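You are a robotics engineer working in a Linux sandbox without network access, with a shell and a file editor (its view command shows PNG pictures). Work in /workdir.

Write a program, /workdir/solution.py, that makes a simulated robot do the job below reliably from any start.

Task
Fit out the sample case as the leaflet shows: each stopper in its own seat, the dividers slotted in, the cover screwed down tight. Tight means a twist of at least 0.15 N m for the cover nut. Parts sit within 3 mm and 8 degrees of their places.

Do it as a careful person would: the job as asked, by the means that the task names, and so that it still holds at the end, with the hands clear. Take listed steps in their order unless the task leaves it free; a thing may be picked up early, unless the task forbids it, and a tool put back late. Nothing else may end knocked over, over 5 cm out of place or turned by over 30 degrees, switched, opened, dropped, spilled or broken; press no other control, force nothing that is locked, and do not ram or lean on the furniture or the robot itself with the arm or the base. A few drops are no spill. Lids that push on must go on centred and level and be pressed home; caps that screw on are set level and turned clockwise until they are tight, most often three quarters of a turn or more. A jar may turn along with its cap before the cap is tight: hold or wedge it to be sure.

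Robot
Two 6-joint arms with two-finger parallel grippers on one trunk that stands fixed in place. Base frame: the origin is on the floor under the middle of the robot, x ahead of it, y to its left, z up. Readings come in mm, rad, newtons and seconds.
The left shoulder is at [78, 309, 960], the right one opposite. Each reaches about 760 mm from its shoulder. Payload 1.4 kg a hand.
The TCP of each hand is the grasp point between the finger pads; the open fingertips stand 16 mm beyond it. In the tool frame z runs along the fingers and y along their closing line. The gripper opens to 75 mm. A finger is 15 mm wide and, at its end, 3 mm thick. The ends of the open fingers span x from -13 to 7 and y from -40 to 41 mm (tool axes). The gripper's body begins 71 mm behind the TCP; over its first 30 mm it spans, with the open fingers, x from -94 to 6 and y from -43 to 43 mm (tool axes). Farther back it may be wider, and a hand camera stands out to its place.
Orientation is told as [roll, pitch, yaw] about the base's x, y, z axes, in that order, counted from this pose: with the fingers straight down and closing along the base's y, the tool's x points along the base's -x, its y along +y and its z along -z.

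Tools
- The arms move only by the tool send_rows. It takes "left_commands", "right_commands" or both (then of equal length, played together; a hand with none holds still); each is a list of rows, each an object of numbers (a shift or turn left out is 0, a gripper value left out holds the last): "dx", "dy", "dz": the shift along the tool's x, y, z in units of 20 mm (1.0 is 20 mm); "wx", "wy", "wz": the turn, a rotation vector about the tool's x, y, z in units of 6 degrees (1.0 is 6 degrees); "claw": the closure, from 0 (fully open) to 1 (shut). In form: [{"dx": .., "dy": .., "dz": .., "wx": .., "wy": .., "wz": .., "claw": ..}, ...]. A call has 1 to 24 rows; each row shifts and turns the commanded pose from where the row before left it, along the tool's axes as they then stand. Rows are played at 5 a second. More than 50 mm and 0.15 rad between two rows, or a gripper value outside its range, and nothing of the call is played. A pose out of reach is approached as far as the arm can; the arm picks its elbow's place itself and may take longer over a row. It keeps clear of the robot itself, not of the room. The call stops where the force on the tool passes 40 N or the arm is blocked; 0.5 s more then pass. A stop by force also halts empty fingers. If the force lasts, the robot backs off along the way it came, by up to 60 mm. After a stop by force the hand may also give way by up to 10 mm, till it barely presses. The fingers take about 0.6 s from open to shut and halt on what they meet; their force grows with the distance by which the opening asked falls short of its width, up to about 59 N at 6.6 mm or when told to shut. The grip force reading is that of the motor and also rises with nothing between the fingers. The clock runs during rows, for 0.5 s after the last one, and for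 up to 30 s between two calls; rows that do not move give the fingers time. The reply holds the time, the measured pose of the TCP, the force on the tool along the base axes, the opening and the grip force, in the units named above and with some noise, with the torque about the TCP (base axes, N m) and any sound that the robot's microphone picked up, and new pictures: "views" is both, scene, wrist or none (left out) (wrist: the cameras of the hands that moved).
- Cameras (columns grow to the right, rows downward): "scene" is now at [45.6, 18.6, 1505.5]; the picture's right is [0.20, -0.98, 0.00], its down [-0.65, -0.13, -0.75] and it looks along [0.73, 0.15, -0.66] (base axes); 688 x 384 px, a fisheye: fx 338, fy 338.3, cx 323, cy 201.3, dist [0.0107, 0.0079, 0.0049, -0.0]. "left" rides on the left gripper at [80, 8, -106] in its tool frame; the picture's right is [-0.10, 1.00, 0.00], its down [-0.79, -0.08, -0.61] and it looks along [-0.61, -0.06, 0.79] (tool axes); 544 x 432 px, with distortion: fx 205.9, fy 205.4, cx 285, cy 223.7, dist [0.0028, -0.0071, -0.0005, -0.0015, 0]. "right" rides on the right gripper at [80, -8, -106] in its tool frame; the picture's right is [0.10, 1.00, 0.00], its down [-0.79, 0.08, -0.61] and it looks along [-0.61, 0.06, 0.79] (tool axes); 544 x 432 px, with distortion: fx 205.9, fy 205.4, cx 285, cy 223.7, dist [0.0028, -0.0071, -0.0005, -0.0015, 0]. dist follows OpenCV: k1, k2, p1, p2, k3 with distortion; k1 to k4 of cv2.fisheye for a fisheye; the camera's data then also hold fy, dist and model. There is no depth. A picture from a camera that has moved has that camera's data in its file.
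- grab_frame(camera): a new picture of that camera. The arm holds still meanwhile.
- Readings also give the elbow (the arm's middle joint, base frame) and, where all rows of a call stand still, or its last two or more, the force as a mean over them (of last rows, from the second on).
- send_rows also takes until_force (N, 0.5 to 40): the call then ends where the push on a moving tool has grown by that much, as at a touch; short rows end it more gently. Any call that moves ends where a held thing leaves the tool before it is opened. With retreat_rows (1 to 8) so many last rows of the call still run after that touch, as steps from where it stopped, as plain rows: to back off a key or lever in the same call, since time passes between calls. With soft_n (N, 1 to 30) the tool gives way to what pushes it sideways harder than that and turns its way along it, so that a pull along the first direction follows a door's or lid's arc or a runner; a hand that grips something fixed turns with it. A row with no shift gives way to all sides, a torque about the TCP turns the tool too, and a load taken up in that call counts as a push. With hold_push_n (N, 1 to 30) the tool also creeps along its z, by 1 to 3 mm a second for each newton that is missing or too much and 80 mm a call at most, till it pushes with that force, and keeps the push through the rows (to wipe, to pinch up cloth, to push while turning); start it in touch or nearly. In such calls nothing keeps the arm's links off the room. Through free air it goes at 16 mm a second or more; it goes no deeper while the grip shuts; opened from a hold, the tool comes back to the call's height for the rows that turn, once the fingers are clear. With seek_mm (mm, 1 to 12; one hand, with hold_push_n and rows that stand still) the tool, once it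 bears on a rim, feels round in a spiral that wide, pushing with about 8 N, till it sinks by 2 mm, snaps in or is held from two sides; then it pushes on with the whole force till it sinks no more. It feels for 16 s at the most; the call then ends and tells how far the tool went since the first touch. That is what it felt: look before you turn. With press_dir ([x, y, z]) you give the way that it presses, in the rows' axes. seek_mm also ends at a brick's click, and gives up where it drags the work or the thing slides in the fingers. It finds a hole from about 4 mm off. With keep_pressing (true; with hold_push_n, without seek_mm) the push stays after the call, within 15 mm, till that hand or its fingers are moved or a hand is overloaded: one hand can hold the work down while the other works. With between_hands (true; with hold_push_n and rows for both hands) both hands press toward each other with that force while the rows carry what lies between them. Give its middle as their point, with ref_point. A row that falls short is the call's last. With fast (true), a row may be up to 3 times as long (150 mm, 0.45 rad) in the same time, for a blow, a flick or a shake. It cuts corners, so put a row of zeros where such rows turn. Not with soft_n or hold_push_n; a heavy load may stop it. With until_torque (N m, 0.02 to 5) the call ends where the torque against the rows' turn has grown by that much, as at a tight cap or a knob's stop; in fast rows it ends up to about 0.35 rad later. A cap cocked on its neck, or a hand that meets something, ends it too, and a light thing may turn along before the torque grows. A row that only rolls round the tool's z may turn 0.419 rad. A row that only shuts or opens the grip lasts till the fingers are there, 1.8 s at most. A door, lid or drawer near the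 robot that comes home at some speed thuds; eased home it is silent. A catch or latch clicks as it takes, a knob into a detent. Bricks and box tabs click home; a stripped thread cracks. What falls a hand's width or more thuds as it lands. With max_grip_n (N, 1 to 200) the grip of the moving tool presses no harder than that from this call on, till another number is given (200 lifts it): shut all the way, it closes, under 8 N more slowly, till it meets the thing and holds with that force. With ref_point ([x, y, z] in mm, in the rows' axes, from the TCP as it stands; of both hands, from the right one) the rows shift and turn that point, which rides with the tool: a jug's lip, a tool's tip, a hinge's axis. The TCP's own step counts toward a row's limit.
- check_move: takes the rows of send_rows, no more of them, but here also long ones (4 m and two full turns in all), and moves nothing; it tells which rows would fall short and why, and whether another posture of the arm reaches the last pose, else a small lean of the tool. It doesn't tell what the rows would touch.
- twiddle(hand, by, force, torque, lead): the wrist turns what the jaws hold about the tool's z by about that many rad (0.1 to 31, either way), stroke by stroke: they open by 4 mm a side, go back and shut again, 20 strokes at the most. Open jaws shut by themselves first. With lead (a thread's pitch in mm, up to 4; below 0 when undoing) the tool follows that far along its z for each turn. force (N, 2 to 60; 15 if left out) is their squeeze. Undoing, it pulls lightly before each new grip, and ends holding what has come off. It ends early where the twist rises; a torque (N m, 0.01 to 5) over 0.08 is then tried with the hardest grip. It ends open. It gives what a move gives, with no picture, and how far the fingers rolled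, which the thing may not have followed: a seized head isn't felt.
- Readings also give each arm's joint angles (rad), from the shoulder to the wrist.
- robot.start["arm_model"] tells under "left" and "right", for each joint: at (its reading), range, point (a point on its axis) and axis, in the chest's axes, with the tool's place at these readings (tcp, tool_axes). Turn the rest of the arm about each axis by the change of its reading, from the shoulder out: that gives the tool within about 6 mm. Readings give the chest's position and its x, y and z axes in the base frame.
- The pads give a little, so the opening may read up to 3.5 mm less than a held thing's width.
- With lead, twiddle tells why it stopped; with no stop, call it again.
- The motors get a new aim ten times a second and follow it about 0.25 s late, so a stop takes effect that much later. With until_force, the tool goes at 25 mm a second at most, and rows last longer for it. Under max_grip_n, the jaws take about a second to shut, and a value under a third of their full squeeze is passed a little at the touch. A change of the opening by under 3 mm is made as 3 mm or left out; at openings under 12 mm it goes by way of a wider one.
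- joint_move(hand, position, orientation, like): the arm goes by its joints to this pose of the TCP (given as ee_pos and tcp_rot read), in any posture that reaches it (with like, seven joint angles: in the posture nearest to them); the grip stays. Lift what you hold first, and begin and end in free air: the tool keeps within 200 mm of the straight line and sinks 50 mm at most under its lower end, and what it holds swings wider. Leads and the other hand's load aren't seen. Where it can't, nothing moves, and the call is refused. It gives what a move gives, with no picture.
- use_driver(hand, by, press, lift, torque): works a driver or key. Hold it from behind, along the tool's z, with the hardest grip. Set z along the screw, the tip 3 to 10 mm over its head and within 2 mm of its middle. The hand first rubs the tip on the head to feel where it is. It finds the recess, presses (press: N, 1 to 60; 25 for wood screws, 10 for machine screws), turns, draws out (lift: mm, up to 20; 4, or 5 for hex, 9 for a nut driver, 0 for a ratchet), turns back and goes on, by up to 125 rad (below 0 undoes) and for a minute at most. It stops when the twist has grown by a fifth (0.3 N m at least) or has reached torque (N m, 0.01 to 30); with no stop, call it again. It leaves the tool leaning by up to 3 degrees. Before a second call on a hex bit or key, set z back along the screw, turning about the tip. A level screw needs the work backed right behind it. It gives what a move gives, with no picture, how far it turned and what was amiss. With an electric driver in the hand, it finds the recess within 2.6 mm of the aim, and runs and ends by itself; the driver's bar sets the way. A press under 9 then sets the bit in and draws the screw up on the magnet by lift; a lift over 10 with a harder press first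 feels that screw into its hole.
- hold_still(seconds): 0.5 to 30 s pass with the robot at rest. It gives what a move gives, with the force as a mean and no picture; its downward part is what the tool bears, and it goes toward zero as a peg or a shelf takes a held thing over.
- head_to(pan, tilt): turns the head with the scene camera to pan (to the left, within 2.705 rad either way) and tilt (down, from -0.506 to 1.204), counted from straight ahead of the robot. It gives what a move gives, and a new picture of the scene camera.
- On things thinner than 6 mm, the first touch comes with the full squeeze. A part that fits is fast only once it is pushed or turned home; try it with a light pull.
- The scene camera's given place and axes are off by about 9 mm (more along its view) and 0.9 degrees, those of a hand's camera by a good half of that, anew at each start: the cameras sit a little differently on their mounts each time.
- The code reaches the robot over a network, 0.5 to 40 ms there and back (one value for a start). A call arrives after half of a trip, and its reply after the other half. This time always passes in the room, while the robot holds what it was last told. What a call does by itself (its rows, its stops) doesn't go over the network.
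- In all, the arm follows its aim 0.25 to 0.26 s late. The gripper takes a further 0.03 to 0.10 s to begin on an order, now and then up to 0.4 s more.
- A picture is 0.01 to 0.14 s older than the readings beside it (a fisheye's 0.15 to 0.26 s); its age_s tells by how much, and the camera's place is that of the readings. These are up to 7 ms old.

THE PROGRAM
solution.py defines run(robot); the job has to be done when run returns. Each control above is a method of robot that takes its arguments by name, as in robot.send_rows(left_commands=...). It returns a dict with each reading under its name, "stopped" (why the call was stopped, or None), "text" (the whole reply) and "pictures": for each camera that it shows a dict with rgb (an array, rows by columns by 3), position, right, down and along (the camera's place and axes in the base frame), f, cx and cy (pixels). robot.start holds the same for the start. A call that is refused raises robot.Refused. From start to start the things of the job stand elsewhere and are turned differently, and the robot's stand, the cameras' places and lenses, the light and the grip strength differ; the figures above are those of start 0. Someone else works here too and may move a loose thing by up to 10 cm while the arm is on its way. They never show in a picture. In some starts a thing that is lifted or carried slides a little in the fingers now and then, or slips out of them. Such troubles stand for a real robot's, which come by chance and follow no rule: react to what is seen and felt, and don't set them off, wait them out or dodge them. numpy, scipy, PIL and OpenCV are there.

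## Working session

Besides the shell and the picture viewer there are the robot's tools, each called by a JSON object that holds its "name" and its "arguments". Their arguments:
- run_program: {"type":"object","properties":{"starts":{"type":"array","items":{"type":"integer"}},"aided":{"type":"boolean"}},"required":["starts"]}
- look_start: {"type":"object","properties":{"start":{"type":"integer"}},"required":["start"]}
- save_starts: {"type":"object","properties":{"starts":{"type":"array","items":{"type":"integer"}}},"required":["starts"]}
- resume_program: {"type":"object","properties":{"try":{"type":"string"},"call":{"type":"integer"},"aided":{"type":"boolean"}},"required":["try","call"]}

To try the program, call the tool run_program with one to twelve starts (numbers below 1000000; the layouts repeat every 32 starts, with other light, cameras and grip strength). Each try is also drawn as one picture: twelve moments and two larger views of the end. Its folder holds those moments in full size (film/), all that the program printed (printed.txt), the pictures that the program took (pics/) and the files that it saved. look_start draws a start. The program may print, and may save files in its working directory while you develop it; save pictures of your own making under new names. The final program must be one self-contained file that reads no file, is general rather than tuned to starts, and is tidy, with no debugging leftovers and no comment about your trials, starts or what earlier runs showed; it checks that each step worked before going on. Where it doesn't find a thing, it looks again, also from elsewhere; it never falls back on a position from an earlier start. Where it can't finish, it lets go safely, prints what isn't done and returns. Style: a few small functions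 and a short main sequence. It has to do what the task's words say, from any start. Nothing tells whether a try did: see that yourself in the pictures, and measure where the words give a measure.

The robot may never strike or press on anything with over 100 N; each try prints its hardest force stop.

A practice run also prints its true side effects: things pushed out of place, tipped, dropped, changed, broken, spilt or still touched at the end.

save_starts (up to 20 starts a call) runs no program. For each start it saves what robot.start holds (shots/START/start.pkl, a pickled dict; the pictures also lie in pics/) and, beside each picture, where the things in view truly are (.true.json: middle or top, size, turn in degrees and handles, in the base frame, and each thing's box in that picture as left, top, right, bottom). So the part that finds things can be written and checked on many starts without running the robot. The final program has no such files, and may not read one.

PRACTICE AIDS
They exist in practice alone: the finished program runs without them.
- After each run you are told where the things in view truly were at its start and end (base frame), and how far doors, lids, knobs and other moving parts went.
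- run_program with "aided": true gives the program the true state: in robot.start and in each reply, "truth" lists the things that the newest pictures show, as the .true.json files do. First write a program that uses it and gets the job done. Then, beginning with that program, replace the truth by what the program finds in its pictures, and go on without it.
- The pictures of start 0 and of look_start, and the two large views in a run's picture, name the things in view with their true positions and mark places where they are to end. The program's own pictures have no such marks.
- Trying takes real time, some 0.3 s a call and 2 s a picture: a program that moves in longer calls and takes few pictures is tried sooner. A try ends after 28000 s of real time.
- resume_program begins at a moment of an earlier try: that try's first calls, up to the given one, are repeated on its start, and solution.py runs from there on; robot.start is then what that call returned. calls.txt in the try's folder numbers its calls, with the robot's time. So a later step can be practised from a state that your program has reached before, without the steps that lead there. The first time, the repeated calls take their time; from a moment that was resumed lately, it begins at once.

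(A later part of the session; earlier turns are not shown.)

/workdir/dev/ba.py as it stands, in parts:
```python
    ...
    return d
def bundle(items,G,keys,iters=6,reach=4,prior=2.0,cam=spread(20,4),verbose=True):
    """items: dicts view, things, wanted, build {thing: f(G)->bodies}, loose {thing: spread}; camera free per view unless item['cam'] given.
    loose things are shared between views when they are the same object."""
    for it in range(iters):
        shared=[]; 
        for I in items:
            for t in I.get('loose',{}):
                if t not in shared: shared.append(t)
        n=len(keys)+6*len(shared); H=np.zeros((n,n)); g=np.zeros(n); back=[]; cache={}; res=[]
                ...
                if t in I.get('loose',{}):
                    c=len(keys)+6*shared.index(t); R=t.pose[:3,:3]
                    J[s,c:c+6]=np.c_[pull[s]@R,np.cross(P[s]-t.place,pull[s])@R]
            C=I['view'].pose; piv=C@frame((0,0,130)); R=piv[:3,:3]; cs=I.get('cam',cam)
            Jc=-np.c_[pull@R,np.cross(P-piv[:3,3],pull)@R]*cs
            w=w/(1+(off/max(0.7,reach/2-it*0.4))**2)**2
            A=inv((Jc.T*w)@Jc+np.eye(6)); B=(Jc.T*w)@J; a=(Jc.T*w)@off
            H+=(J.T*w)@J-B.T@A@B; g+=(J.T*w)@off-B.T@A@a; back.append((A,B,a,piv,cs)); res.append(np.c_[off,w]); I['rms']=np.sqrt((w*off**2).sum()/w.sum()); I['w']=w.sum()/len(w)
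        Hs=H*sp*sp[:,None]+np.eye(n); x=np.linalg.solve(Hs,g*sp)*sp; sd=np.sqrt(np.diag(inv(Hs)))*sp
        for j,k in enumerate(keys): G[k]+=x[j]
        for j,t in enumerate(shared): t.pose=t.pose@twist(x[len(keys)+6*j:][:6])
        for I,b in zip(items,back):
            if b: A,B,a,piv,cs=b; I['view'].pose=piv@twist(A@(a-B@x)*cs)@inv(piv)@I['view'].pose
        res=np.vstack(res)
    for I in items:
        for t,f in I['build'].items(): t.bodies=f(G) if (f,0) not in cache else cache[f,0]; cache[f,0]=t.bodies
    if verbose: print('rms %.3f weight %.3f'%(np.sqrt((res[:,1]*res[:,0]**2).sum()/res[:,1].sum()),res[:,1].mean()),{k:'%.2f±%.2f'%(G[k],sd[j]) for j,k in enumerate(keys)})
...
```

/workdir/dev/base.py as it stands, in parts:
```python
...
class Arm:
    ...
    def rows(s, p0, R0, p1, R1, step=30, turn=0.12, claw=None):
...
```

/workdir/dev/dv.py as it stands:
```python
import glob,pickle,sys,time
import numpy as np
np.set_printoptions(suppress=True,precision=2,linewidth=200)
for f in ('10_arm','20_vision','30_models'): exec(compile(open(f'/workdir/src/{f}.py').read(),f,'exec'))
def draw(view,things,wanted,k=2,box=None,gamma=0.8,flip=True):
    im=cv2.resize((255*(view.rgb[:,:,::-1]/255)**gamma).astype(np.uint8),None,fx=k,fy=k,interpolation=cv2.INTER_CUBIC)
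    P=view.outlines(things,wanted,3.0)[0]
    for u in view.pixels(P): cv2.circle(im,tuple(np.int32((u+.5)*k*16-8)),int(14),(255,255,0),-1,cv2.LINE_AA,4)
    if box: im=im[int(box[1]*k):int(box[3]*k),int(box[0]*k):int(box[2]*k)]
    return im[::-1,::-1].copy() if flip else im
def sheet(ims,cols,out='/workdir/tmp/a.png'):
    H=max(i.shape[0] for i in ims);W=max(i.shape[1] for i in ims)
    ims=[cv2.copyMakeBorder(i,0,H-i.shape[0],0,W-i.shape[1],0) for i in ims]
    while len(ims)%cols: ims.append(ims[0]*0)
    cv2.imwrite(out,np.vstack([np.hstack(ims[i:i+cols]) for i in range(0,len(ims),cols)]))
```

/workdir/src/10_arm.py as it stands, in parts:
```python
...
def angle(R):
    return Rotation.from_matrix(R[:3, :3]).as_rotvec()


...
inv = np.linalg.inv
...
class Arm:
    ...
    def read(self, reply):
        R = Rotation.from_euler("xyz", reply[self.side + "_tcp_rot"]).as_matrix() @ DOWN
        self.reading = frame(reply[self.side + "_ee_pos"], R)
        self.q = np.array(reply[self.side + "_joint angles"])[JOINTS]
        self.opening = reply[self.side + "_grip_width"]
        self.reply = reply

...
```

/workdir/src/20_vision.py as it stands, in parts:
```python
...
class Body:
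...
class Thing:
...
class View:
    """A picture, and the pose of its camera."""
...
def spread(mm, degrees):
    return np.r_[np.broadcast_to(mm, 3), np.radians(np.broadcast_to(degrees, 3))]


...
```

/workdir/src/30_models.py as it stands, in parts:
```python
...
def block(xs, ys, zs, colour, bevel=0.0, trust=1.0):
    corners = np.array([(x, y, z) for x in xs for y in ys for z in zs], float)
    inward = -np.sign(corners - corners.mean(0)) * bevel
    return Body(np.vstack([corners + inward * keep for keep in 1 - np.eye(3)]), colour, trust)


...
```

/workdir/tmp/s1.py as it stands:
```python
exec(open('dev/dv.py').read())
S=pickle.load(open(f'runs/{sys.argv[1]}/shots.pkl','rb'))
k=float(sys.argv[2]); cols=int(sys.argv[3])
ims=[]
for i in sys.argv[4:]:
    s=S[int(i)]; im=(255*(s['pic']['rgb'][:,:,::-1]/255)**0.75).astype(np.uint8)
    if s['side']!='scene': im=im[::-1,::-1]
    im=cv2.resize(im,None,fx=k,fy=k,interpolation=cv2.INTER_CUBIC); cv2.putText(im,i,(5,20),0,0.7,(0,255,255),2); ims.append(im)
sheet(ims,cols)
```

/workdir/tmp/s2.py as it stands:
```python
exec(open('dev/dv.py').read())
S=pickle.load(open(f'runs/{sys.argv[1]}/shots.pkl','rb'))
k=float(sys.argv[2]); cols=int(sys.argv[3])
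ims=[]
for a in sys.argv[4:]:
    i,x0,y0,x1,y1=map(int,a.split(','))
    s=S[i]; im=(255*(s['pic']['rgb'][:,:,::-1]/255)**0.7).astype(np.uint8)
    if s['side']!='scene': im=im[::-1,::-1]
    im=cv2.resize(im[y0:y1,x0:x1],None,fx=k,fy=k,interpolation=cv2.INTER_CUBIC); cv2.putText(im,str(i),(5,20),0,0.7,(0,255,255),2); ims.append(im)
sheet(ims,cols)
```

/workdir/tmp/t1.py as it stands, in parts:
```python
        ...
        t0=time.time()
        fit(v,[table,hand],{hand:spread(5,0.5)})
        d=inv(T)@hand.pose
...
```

View /workdir/tmp/a.png

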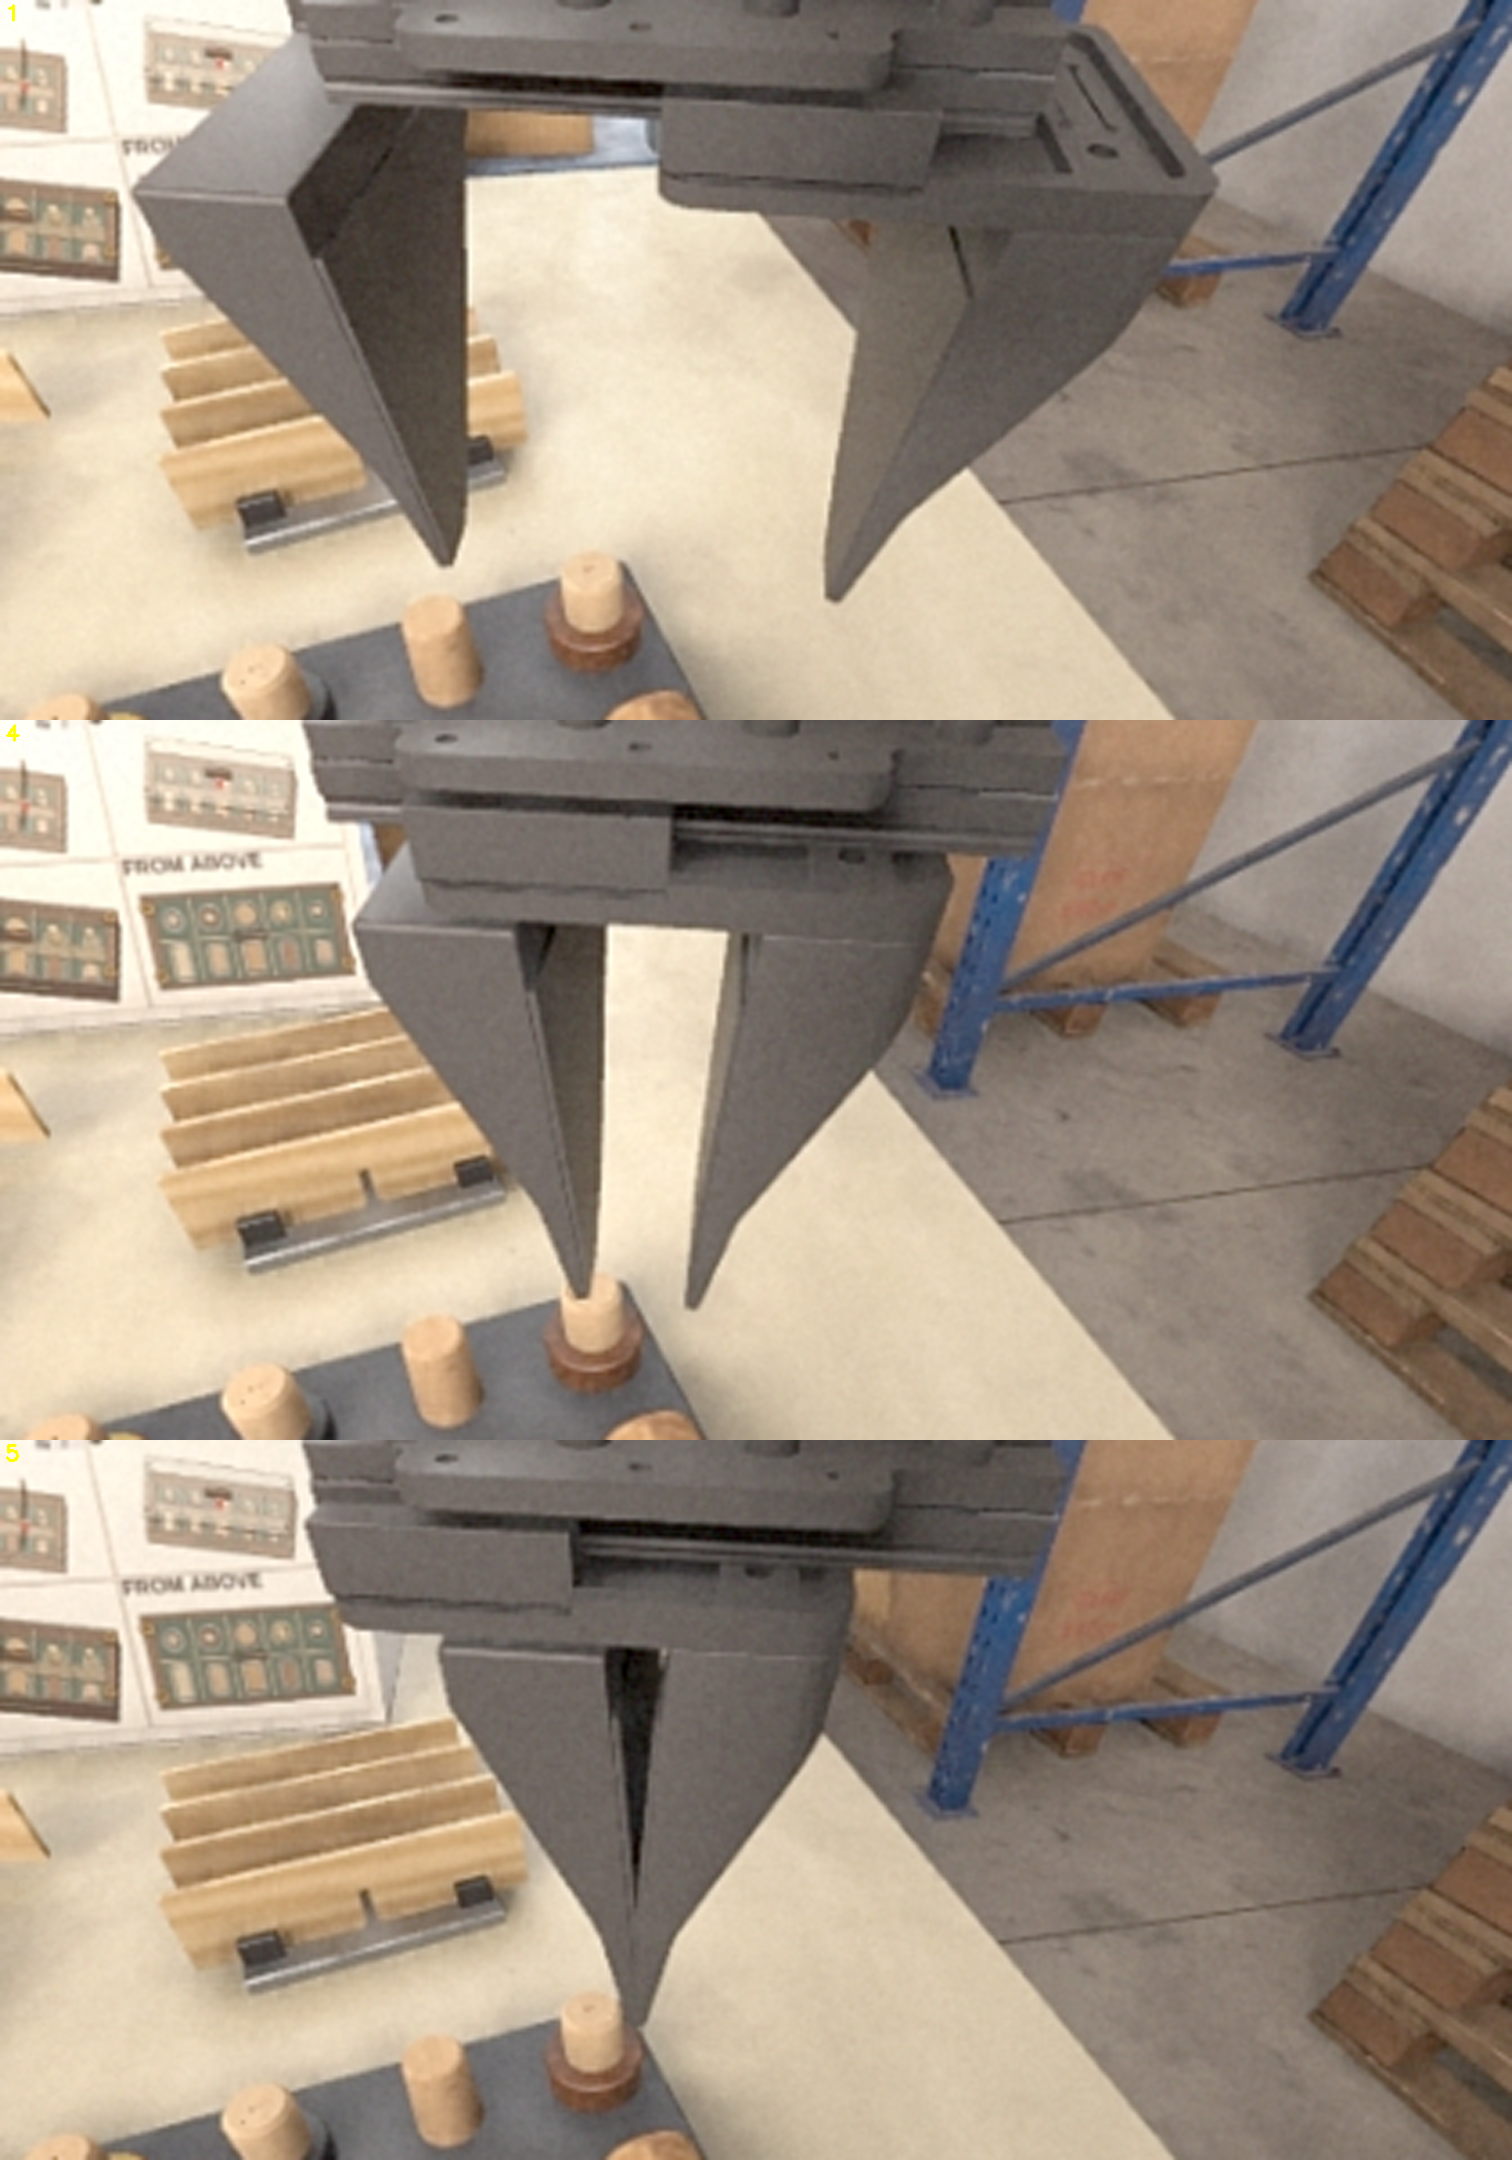

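```bash
cd /workdir; cat > tmp/f1.py <<'E'
exec(open('dev/ba.py').read())
G=dict(n0=5.5,f0=-1,o0=2.2,i0=0.0,z1=-7,f1=-12,o1=6.5,i1=0.3,z2=-50,f2=-32,o2=24.5,i2=3,o3=23.5,i3=4,f3=-38,zb=6,fb=-9,z3=-61)
def fb(G,w):
    out=[]
    for side in (-1,1):
        def piece(*rows): return Body([(x, side * (y+w/2), z) for z, xs, ys in rows for x in xs for y in ys], "hand")
        r0=(16,(G['n0'],G['f0']),(G['i0'],G['o0'])); r1=(G['z1'],(6.8,G['f1']),(G['i1'],G['o1'])); r2=(G['z2'],(6.8,G['f2']),(G['i2'],G['o2'])); r3=(G['z3'],(6.8,G['f3']),(G['i3'],G['o3']))
        s=(G['zb']-16)/(G['z1']-16)
        rb=(G['zb'],(6.8,G['fb']),(G['i0']+(G['i1']-G['i0'])*s,G['o0']+(G['o1']-G['o0'])*s))
        out+=[piece(r0,rb,r1),piece(r1,r2,r3)]
    return out+[block((-94, 9), (-62, 62), (-120, -57), "hand", 0.1,trust=0)]
B={}
def builder(w):
    w=round(w,1)
    if w not in B: B[w]=lambda G: fb(G,w)
    return B[w]
FAR=Thing('bg',[block((-3000,3000),(-3000,3000),(700,740),'table',trust=0)])
items=[];hands={}
class Rb: pass
for n in range(32):
    st=pickle.load(open(f'shots/{n}/start.pkl','rb')); rb=Rb(); rb.start=st
    for side in ('left','right'):
        T=Arm(rb,side).reading; v=View(st['pictures'][side]); w=st[side+'_grip_width']
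        h=Thing('h',builder(w)(G),T); fit(v,[FAR,h],{h:spread(5,0.7)})
        if h.match>0.3: items.append(dict(view=v,things=[FAR,h],wanted=[h],build={h:builder(w)},loose={h:spread(5,0.7)},cam=np.zeros(6),T=T,h=h,key=(n,side)))
print(len(items)); N=len(items)
for run in ('010_start0','010_start4'):
  S=pickle.load(open(f'runs/{run}/shots.pkl','rb'))
  for side in ('right','left'):
    h=None
    for s in [s for s in S if s['tag']=='claw' and s['side']==side]:
        v=View(s['pic'])
        if h is None: h=Thing('h',builder(s['w'])(G),s['T']); fit(v,[FAR,h],{h:spread(5,0.7)}); C=v.pose
        v.pose=C
        items.append(dict(view=v,things=[FAR,h],wanted=[h],build={h:builder(s['w'])},loose={h:spread(5,0.7)},cam=np.zeros(6),T=s['T'],h=h,key=(run,side)))
keys=[k for k in G if k not in('z3','f3','i3')]
bundle(items[N:],G,keys,8,6,1.5);bundle(items[N:],G,keys,8,4,1.5)
for I in items[:N]: I['h'].bodies=I['build'][I['h']](G); fit(I['view'],I['things'],{I['h']:spread(3,0.7)})
bundle(items,G,keys,8,3,1.5)
D=np.array([np.r_[(inv(I['T'])@I['h'].pose)[:3,3],np.degrees(angle(inv(I['T'])@I['h'].pose))] for I in items])
for side in ('left','right'):
    m=[I['key'][1]==side for I in items[:N]]; print(side,D[:N][m].mean(0),D[:N][m].std(0))
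print(D[N::5])
ims=[]
for I in items[N+10:N+15]+items[N+15:N+16]:
    I['h'].bodies=I['build'][I['h']](G); ims.append(draw(I['view'],I['things'],I['wanted'],2.2,(60,170,490,360)))
sheet(ims,2); print({k:round(v,1) for k,v in G.items()})
E
time python3 tmp/f1.py
```

```text
63
rms 0.256 weight 0.584 {'n0': '6.32±0.30', 'f0': '-4.27±0.78', 'o0': '2.80±0.15', 'i0': '0.09±0.09', 'z1': '-10.72±0.54', 'f1': '-28.42±0.54', 'o1': '6.61±0.18', 'i1': '0.60±0.08', 'z2': '-48.19±1.25', 'f2': '-55.04±1.34', 'o2': '21.09±0.52', 'i2': '1.97±0.29', 'o3': '25.53±0.38', 'zb': '6.99±1.04', 'fb': '-14.66±0.94'}
rms 0.206 weight 0.619 {'n0': '7.21±0.38', 'f0': '-3.50±0.75', 'o0': '2.95±0.15', 'i0': '0.11±0.09', 'z1': '-11.18±0.60', 'f1': '-28.07±0.57', 'o1': '7.41±0.17', 'i1': '0.62±0.08', 'z2': '-44.16±1.34', 'f2': '-60.15±1.42', 'o2': '19.90±0.55', 'i2': '3.14±0.41', 'o3': '26.00±0.32', 'zb': '5.68±1.07', 'fb': '-15.14±0.95'}
rms 0.146 weight 0.606 {'n0': '7.41±0.20', 'f0': '-3.32±0.33', 'o0': '2.81±0.10', 'i0': '0.03±0.07', 'z1': '-10.32±0.32', 'f1': '-27.04±0.37', 'o1': '7.62±0.11', 'i1': '0.61±0.07', 'z2': '-44.65±0.99', 'f2': '-63.20±1.29', 'o2': '21.32±0.42', 'i2': '3.74±0.30', 'o3': '27.20±0.20', 'zb': '3.22±0.79', 'fb': '-16.85±0.73'}
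left [-1.19 -1.19  0.41  0.08 -0.96 -0.01] [5.6  3.79 6.01 0.4  0.35 0.36]
right [-3.15  0.26  0.71  0.1  -0.92  0.31] [4.14 3.73 4.92 0.32 0.29 0.33]
[[  1.23  -3.57  -7.27  -0.22  -0.58   0.26]
 [  4.14  -4.62  -2.65   0.33  -0.57  -0.26]
 [-10.82   2.04   3.02  -0.29  -1.13   0.36]
 [  0.2   -3.53   2.16   0.17  -1.38   0.25]]
{'n0': np.float64(7.4), 'f0': np.float64(-3.3), 'o0': np.float64(2.8), 'i0': np.float64(0.0), 'z1': np.float64(-10.3), 'f1': np.float64(-27.0), 'o1': np.float64(7.6), 'i1': np.float64(0.6), 'z2': np.float64(-44.7), 'f2': np.float64(-63.2), 'o2': np.float64(21.3), 'i2': np.float64(3.7), 'o3': np.float64(27.2), 'i3': 4, 'f3': -38, 'zb': np.float64(3.2), 'fb': np.float64(-16.8), 'z3': -61}
real	0m14.785s
user	0m23.502s
sys	0m0.570s
```

View /workdir/tmp/a.png

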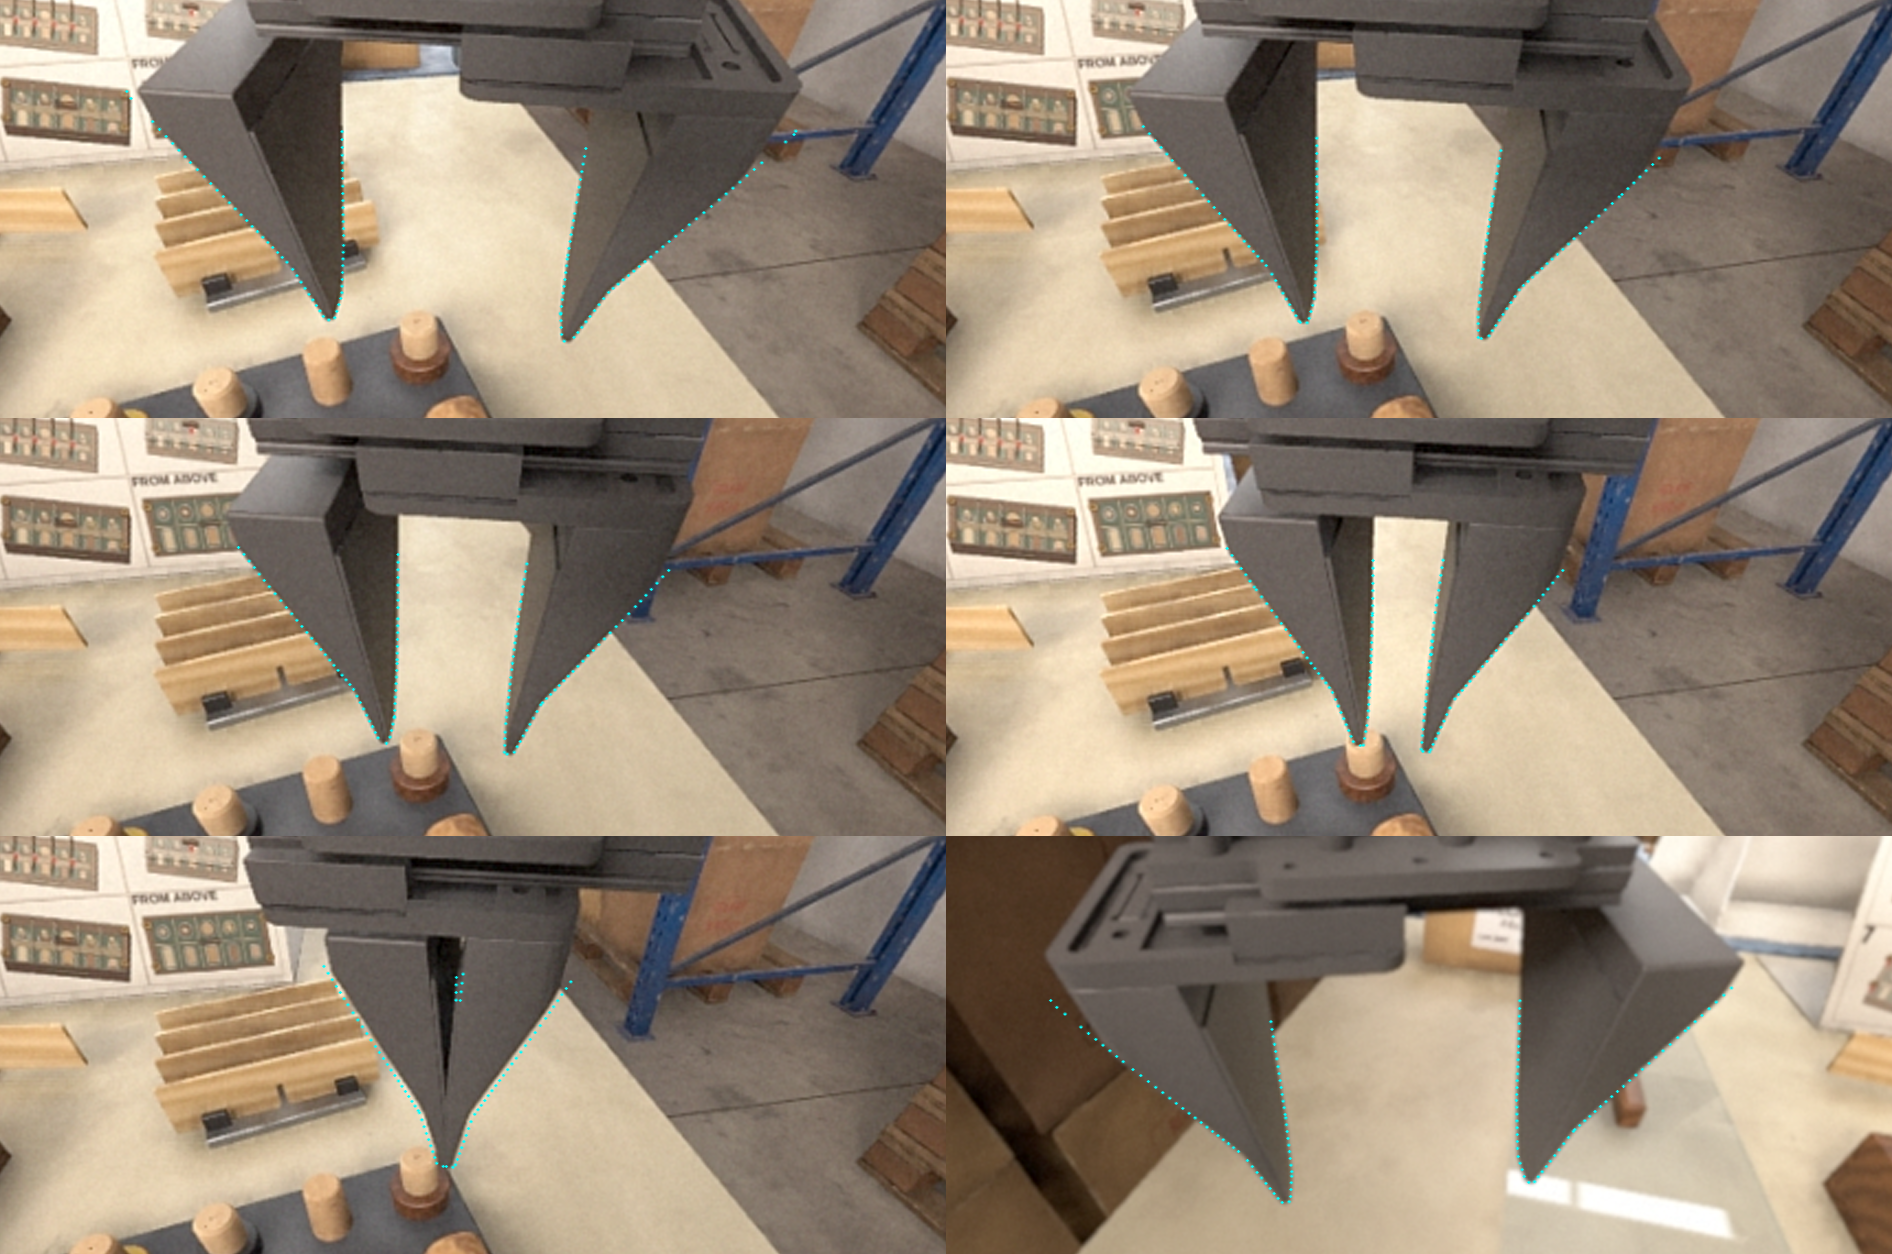

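```bash
cd /workdir; python3 - <<'E'
import re
s=open('dev/ba.py').read()
s=s.replace("        Hs=H*sp*sp[:,None]+np.eye(n); x=np.linalg.solve(Hs,g*sp)*sp;","""        pr=np.zeros(n)
        for j,t in enumerate(shared):
            if hasattr(t,'home'): d=inv(t.pose)@t.home; k=len(keys)+6*j; pr[k:k+6]=np.r_[d[:3,3],angle(d)]/(sp[k:k+6]+1e-9)*(sp[k:k+6]>0)
        H*=GAIN; g*=GAIN
        Hs=H*sp*sp[:,None]+np.eye(n); x=np.linalg.solve(Hs,g*sp+pr)*sp;""")
s=s.replace("def bundle(","GAIN=1.0\ndef bundle(")
open('dev/ba.py','w').write(s)
s=open('tmp/f1.py').read()
a=s.index("G=dict"); b=s.index("B={}")
s=s[:a]+'''G=dict(n0=6.5,f0=-3.3,o0=2.8,i0=0.0,z1=-10,n1=6.8,f1=-27,o1=7.6,i1=0.6,n2=6.8,f2=-63,o2=21.3,i2=3.7,zb=3,fb=-16.8,nb=6.8)
def fb(G,w):
    out=[]
    for side in (-1,1):
        def piece(*rows,trust=1): return Body([(x, side * (y+w/2), z) for z, xs, ys in rows for x in xs for y in ys], "hand",trust)
        r0=(16,(G['n0'],G['f0']),(G['i0'],G['o0'])); r1=(G['z1'],(G['n1'],G['f1']),(G['i1'],G['o1'])); r2=(-45,(G['n2'],G['f2']),(G['i2'],G['o2']))
        s=(G['zb']-16)/(G['z1']-16)
        rb=(G['zb'],(G['n0']+(G['n1']-G['n0'])*s,G['fb']),(G['i0']+(G['i1']-G['i0'])*s,G['o0']+(G['o1']-G['o0'])*s))
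        out+=[piece(r0,rb,r1),piece(r1,r2),piece(r2,(-62,(7,-80),(3,27)),trust=0)]
    return out+[block((-94, 9), (-62, 62), (-120, -57), "hand", 0.1,trust=0)]
'''+s[b:]
s=s.replace("s['tag']=='claw' and s['side']==side]","s['tag']=='claw' and s['side']==side and s['w']>5]").replace("keys=[k for k in G if k not in('z3','f3','i3')]","keys=[k for k in G if k not in('nb',)]\nfor I in items: I['h'].home=I['T']\nGAIN=4")
s=s.replace("bundle(items[N:],G,keys,8,6,1.5);bundle(items[N:],G,keys,8,4,1.5)","").replace("bundle(items,G,keys,8,3,1.5)","bundle(items,G,keys,8,4,1.5);bundle(items,G,keys,12,3,1.5)").replace("D[N::5]","D[N::4]").replace("spread(5,0.7)","spread(5,0.5)").replace("round(v,1)","round(float(v),1)")
open('tmp/f1.py','w').write(s)
E
time python3 tmp/f1.py
```

```text
64
rms 0.135 weight 0.669 {'n0': '5.05±0.43', 'f0': '-5.64±0.44', 'o0': '2.81±0.05', 'i0': '0.02±0.04', 'z1': '-10.29±0.19', 'n1': '4.99±0.43', 'f1': '-28.60±0.46', 'o1': '7.49±0.06', 'i1': '0.59±0.04', 'n2': '5.18±0.44', 'f2': '-65.22±1.00', 'o2': '21.77±0.17', 'i2': '3.91±0.21', 'zb': '2.57±0.50', 'fb': '-19.38±0.58'}
rms 0.134 weight 0.667 {'n0': '5.01±0.43', 'f0': '-5.65±0.44', 'o0': '2.81±0.05', 'i0': '0.02±0.04', 'z1': '-10.25±0.19', 'n1': '4.91±0.43', 'f1': '-28.47±0.47', 'o1': '7.53±0.07', 'i1': '0.56±0.04', 'n2': '5.13±0.44', 'f2': '-65.52±1.00', 'o2': '21.79±0.17', 'i2': '3.97±0.21', 'zb': '2.51±0.51', 'fb': '-19.39±0.58'}
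left [ 0.99 -1.19  0.39  0.08  0.01 -0.  ] [5.59 3.83 5.98 0.33 0.29 0.24]
right [-1.1   0.19  0.86 -0.02  0.02  0.13] [4.11 3.71 4.92 0.24 0.24 0.18]
[[ 3.44 -3.58 -7.32 -0.25  0.47  0.21]
 [ 6.35 -4.61 -2.69  0.32  0.51 -0.22]
 [-8.59  2.04  3.06 -0.32  0.06  0.33]
 [ 2.41 -3.51  2.14  0.14 -0.31  0.25]]
{'n0': 5.0, 'f0': -5.7, 'o0': 2.8, 'i0': 0.0, 'z1': -10.2, 'n1': 4.9, 'f1': -28.5, 'o1': 7.5, 'i1': 0.6, 'n2': 5.1, 'f2': -65.5, 'o2': 21.8, 'i2': 4.0, 'zb': 2.5, 'fb': -19.4, 'nb': 6.8}
real	0m18.677s
user	0m36.480s
sys	0m0.375s
```

```bash
cd /workdir; python3 tmp/s1.py 010_start4 1.15 3 25 26 27 29 30 31 32 33 34
```

```text
(no output)
```

View /workdir/tmp/a.png

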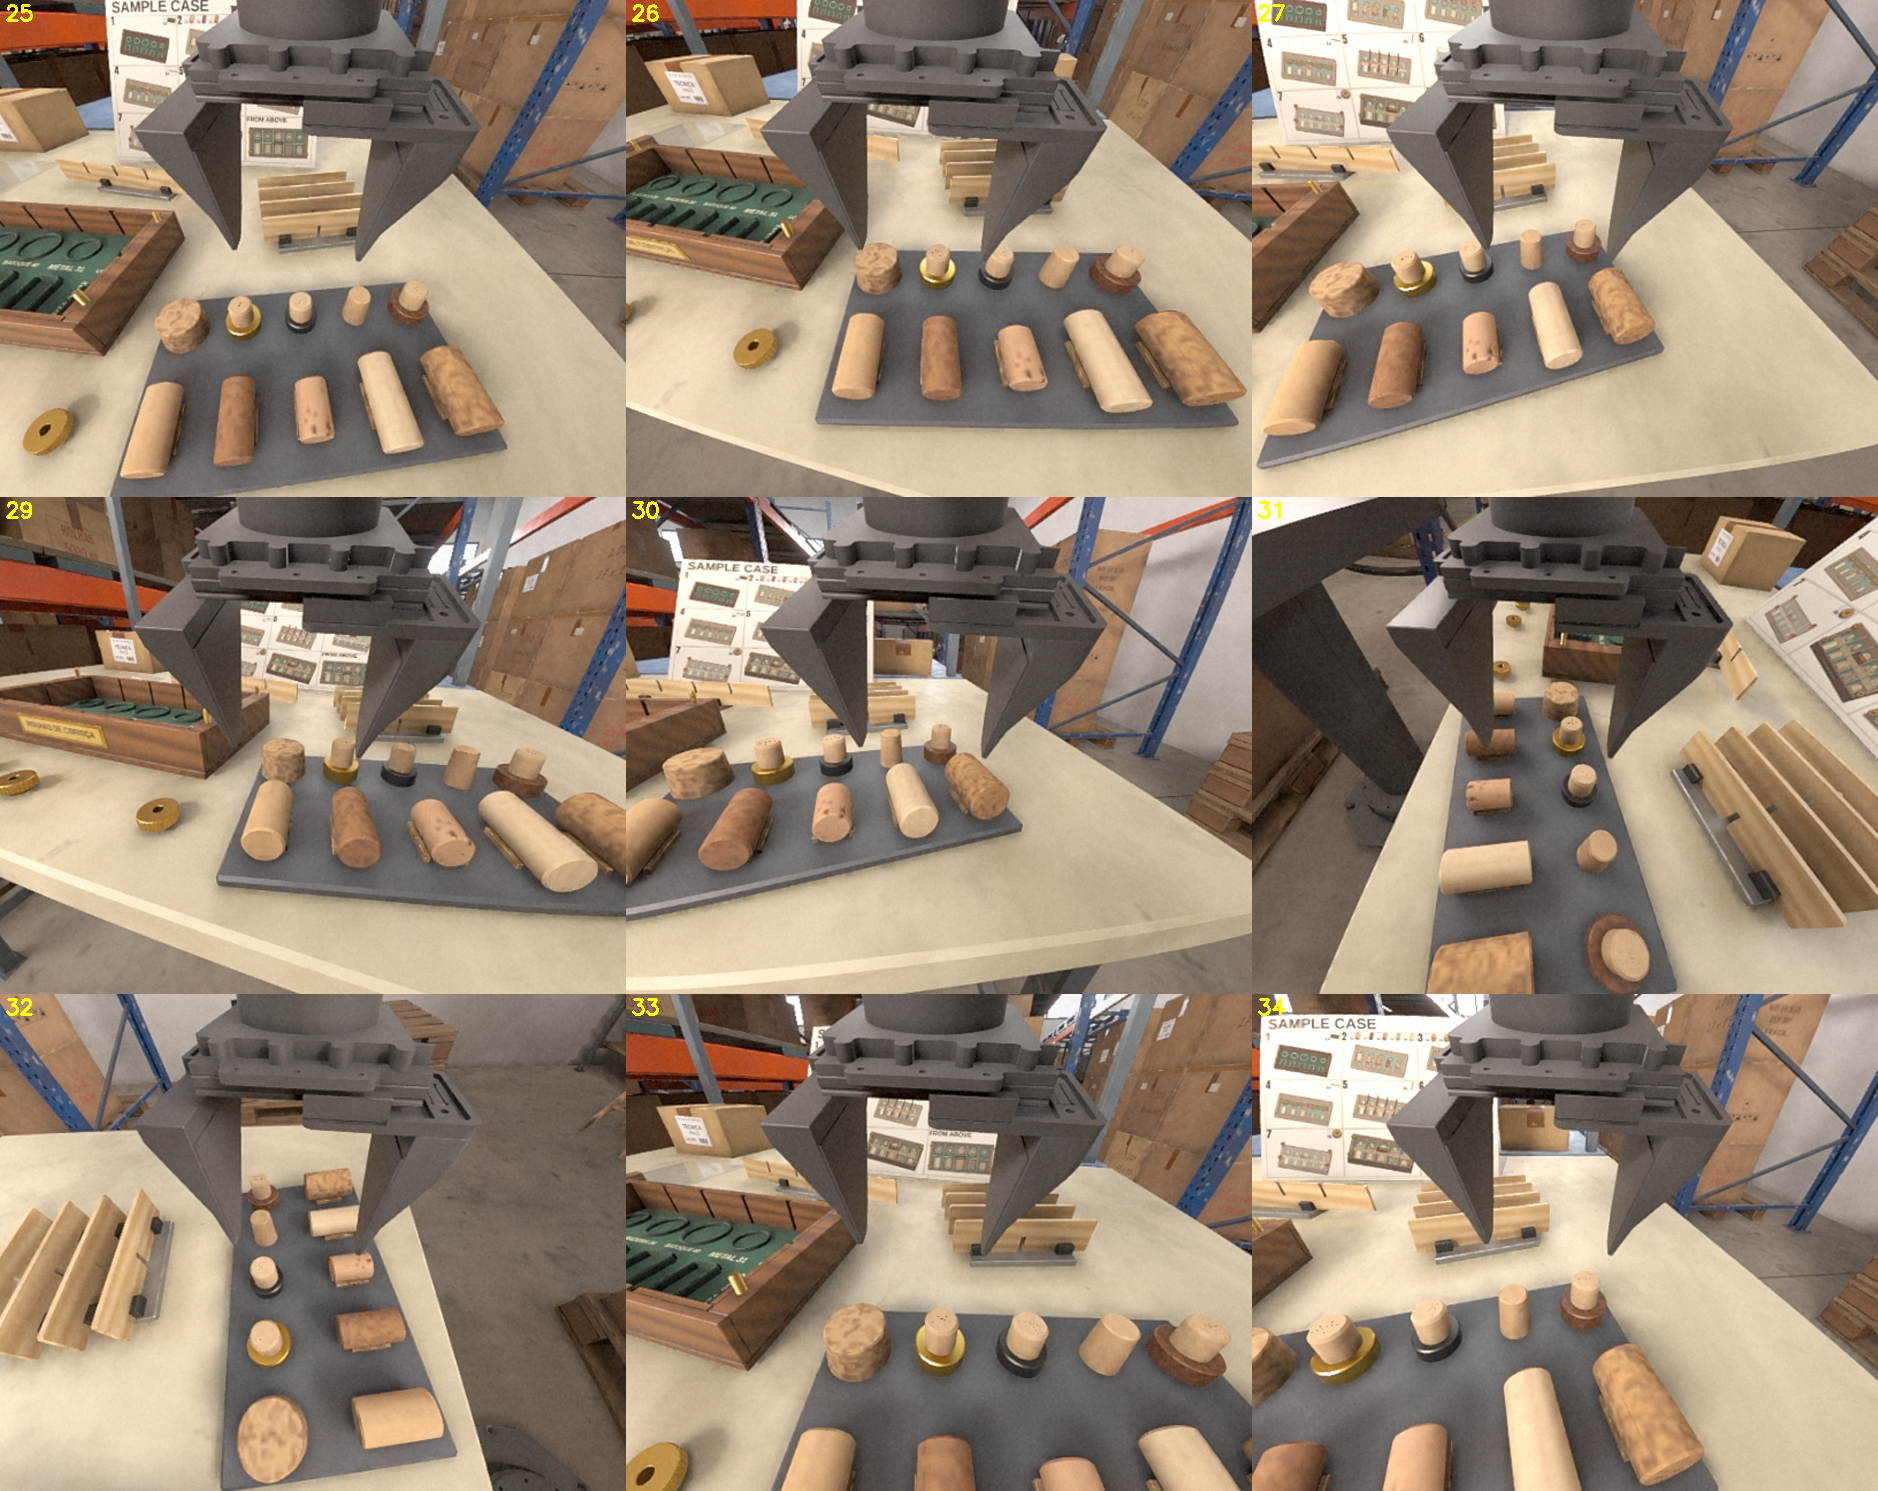

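```bash
cd /workdir; cat > tmp/m1.py <<'E'
exec(open('dev/ba.py').read())
import json
names=['natural wine cork','dark granule cork','short wine cork','long wine cork','fat sparkling cork','jar bung','metal-top stopper','plastic-top stopper','tapered flask cork','wood-top stopper']
N=np.array([(x,y) for x in (-36,36) for y in (102,51,0,-51,-102)],float)
R=[];rows=[]
for n in range(32):
    tr={}
    for f in glob.glob(f'shots/{n}/**/*.true.json',recursive=True):
        d=json.load(open(f)); d=d if isinstance(d,list) else d.get('things',d)
        for t in d: tr.setdefault(t['name'],{})[tuple(t['centre'])]=t
    P=[list(tr[k].values())[0]['centre'] for k in names if k in tr]
    if len(P)<10: print(n,'only',len(P)); continue
    P=np.array(P)[:,:2]; c=P.mean(0); z=((P-c)@[1,1j]/1)@np.conj(N@[1,1j]); a=np.angle(z); L=((P-c)@[1,1j])*np.exp(-1j*a)
    R.append(np.c_[L.real,L.imag])
    g=lambda k:[(t['centre'],t['yaw'],t['size']) for t in tr.get(k,{}).values()]
    if g('stopper board'): print(n,c.round(1),round(np.degrees(a),1),g('stopper board'))
    for k in tr:
        if k not in names+['stopper board','sample case','long divider','short divider']: rows.append((k,g(k)[0]))
R=np.array(R); print(R.mean(0).T,R.std(0).T)
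seen=set()
for k,v in rows:
    if k not in seen: print(k,v); seen.add(k)
E
python3 tmp/m1.py; python3 tmp/s2.py 010_start4 2.6 3 22,100,180,400,432 24,100,180,400,432 64,130,180,430,432 67,100,150,400,400 69,100,150,400,400 70,100,180,400,432
```

```text
[[ -35.97  -36.01  -36.02  -36.01  -36.01   35.99   36.     35.99   36.03   36.01]
 [ 101.99   51.02   -0.07  -50.95 -101.98  101.98   51.02    0.    -51.06 -101.96]] [[0.24 0.24 0.28 0.25 0.24 0.25 0.23 0.28 0.26 0.19]
 [0.24 0.24 0.24 0.27 0.33 0.22 0.24 0.28 0.23 0.27]]
```

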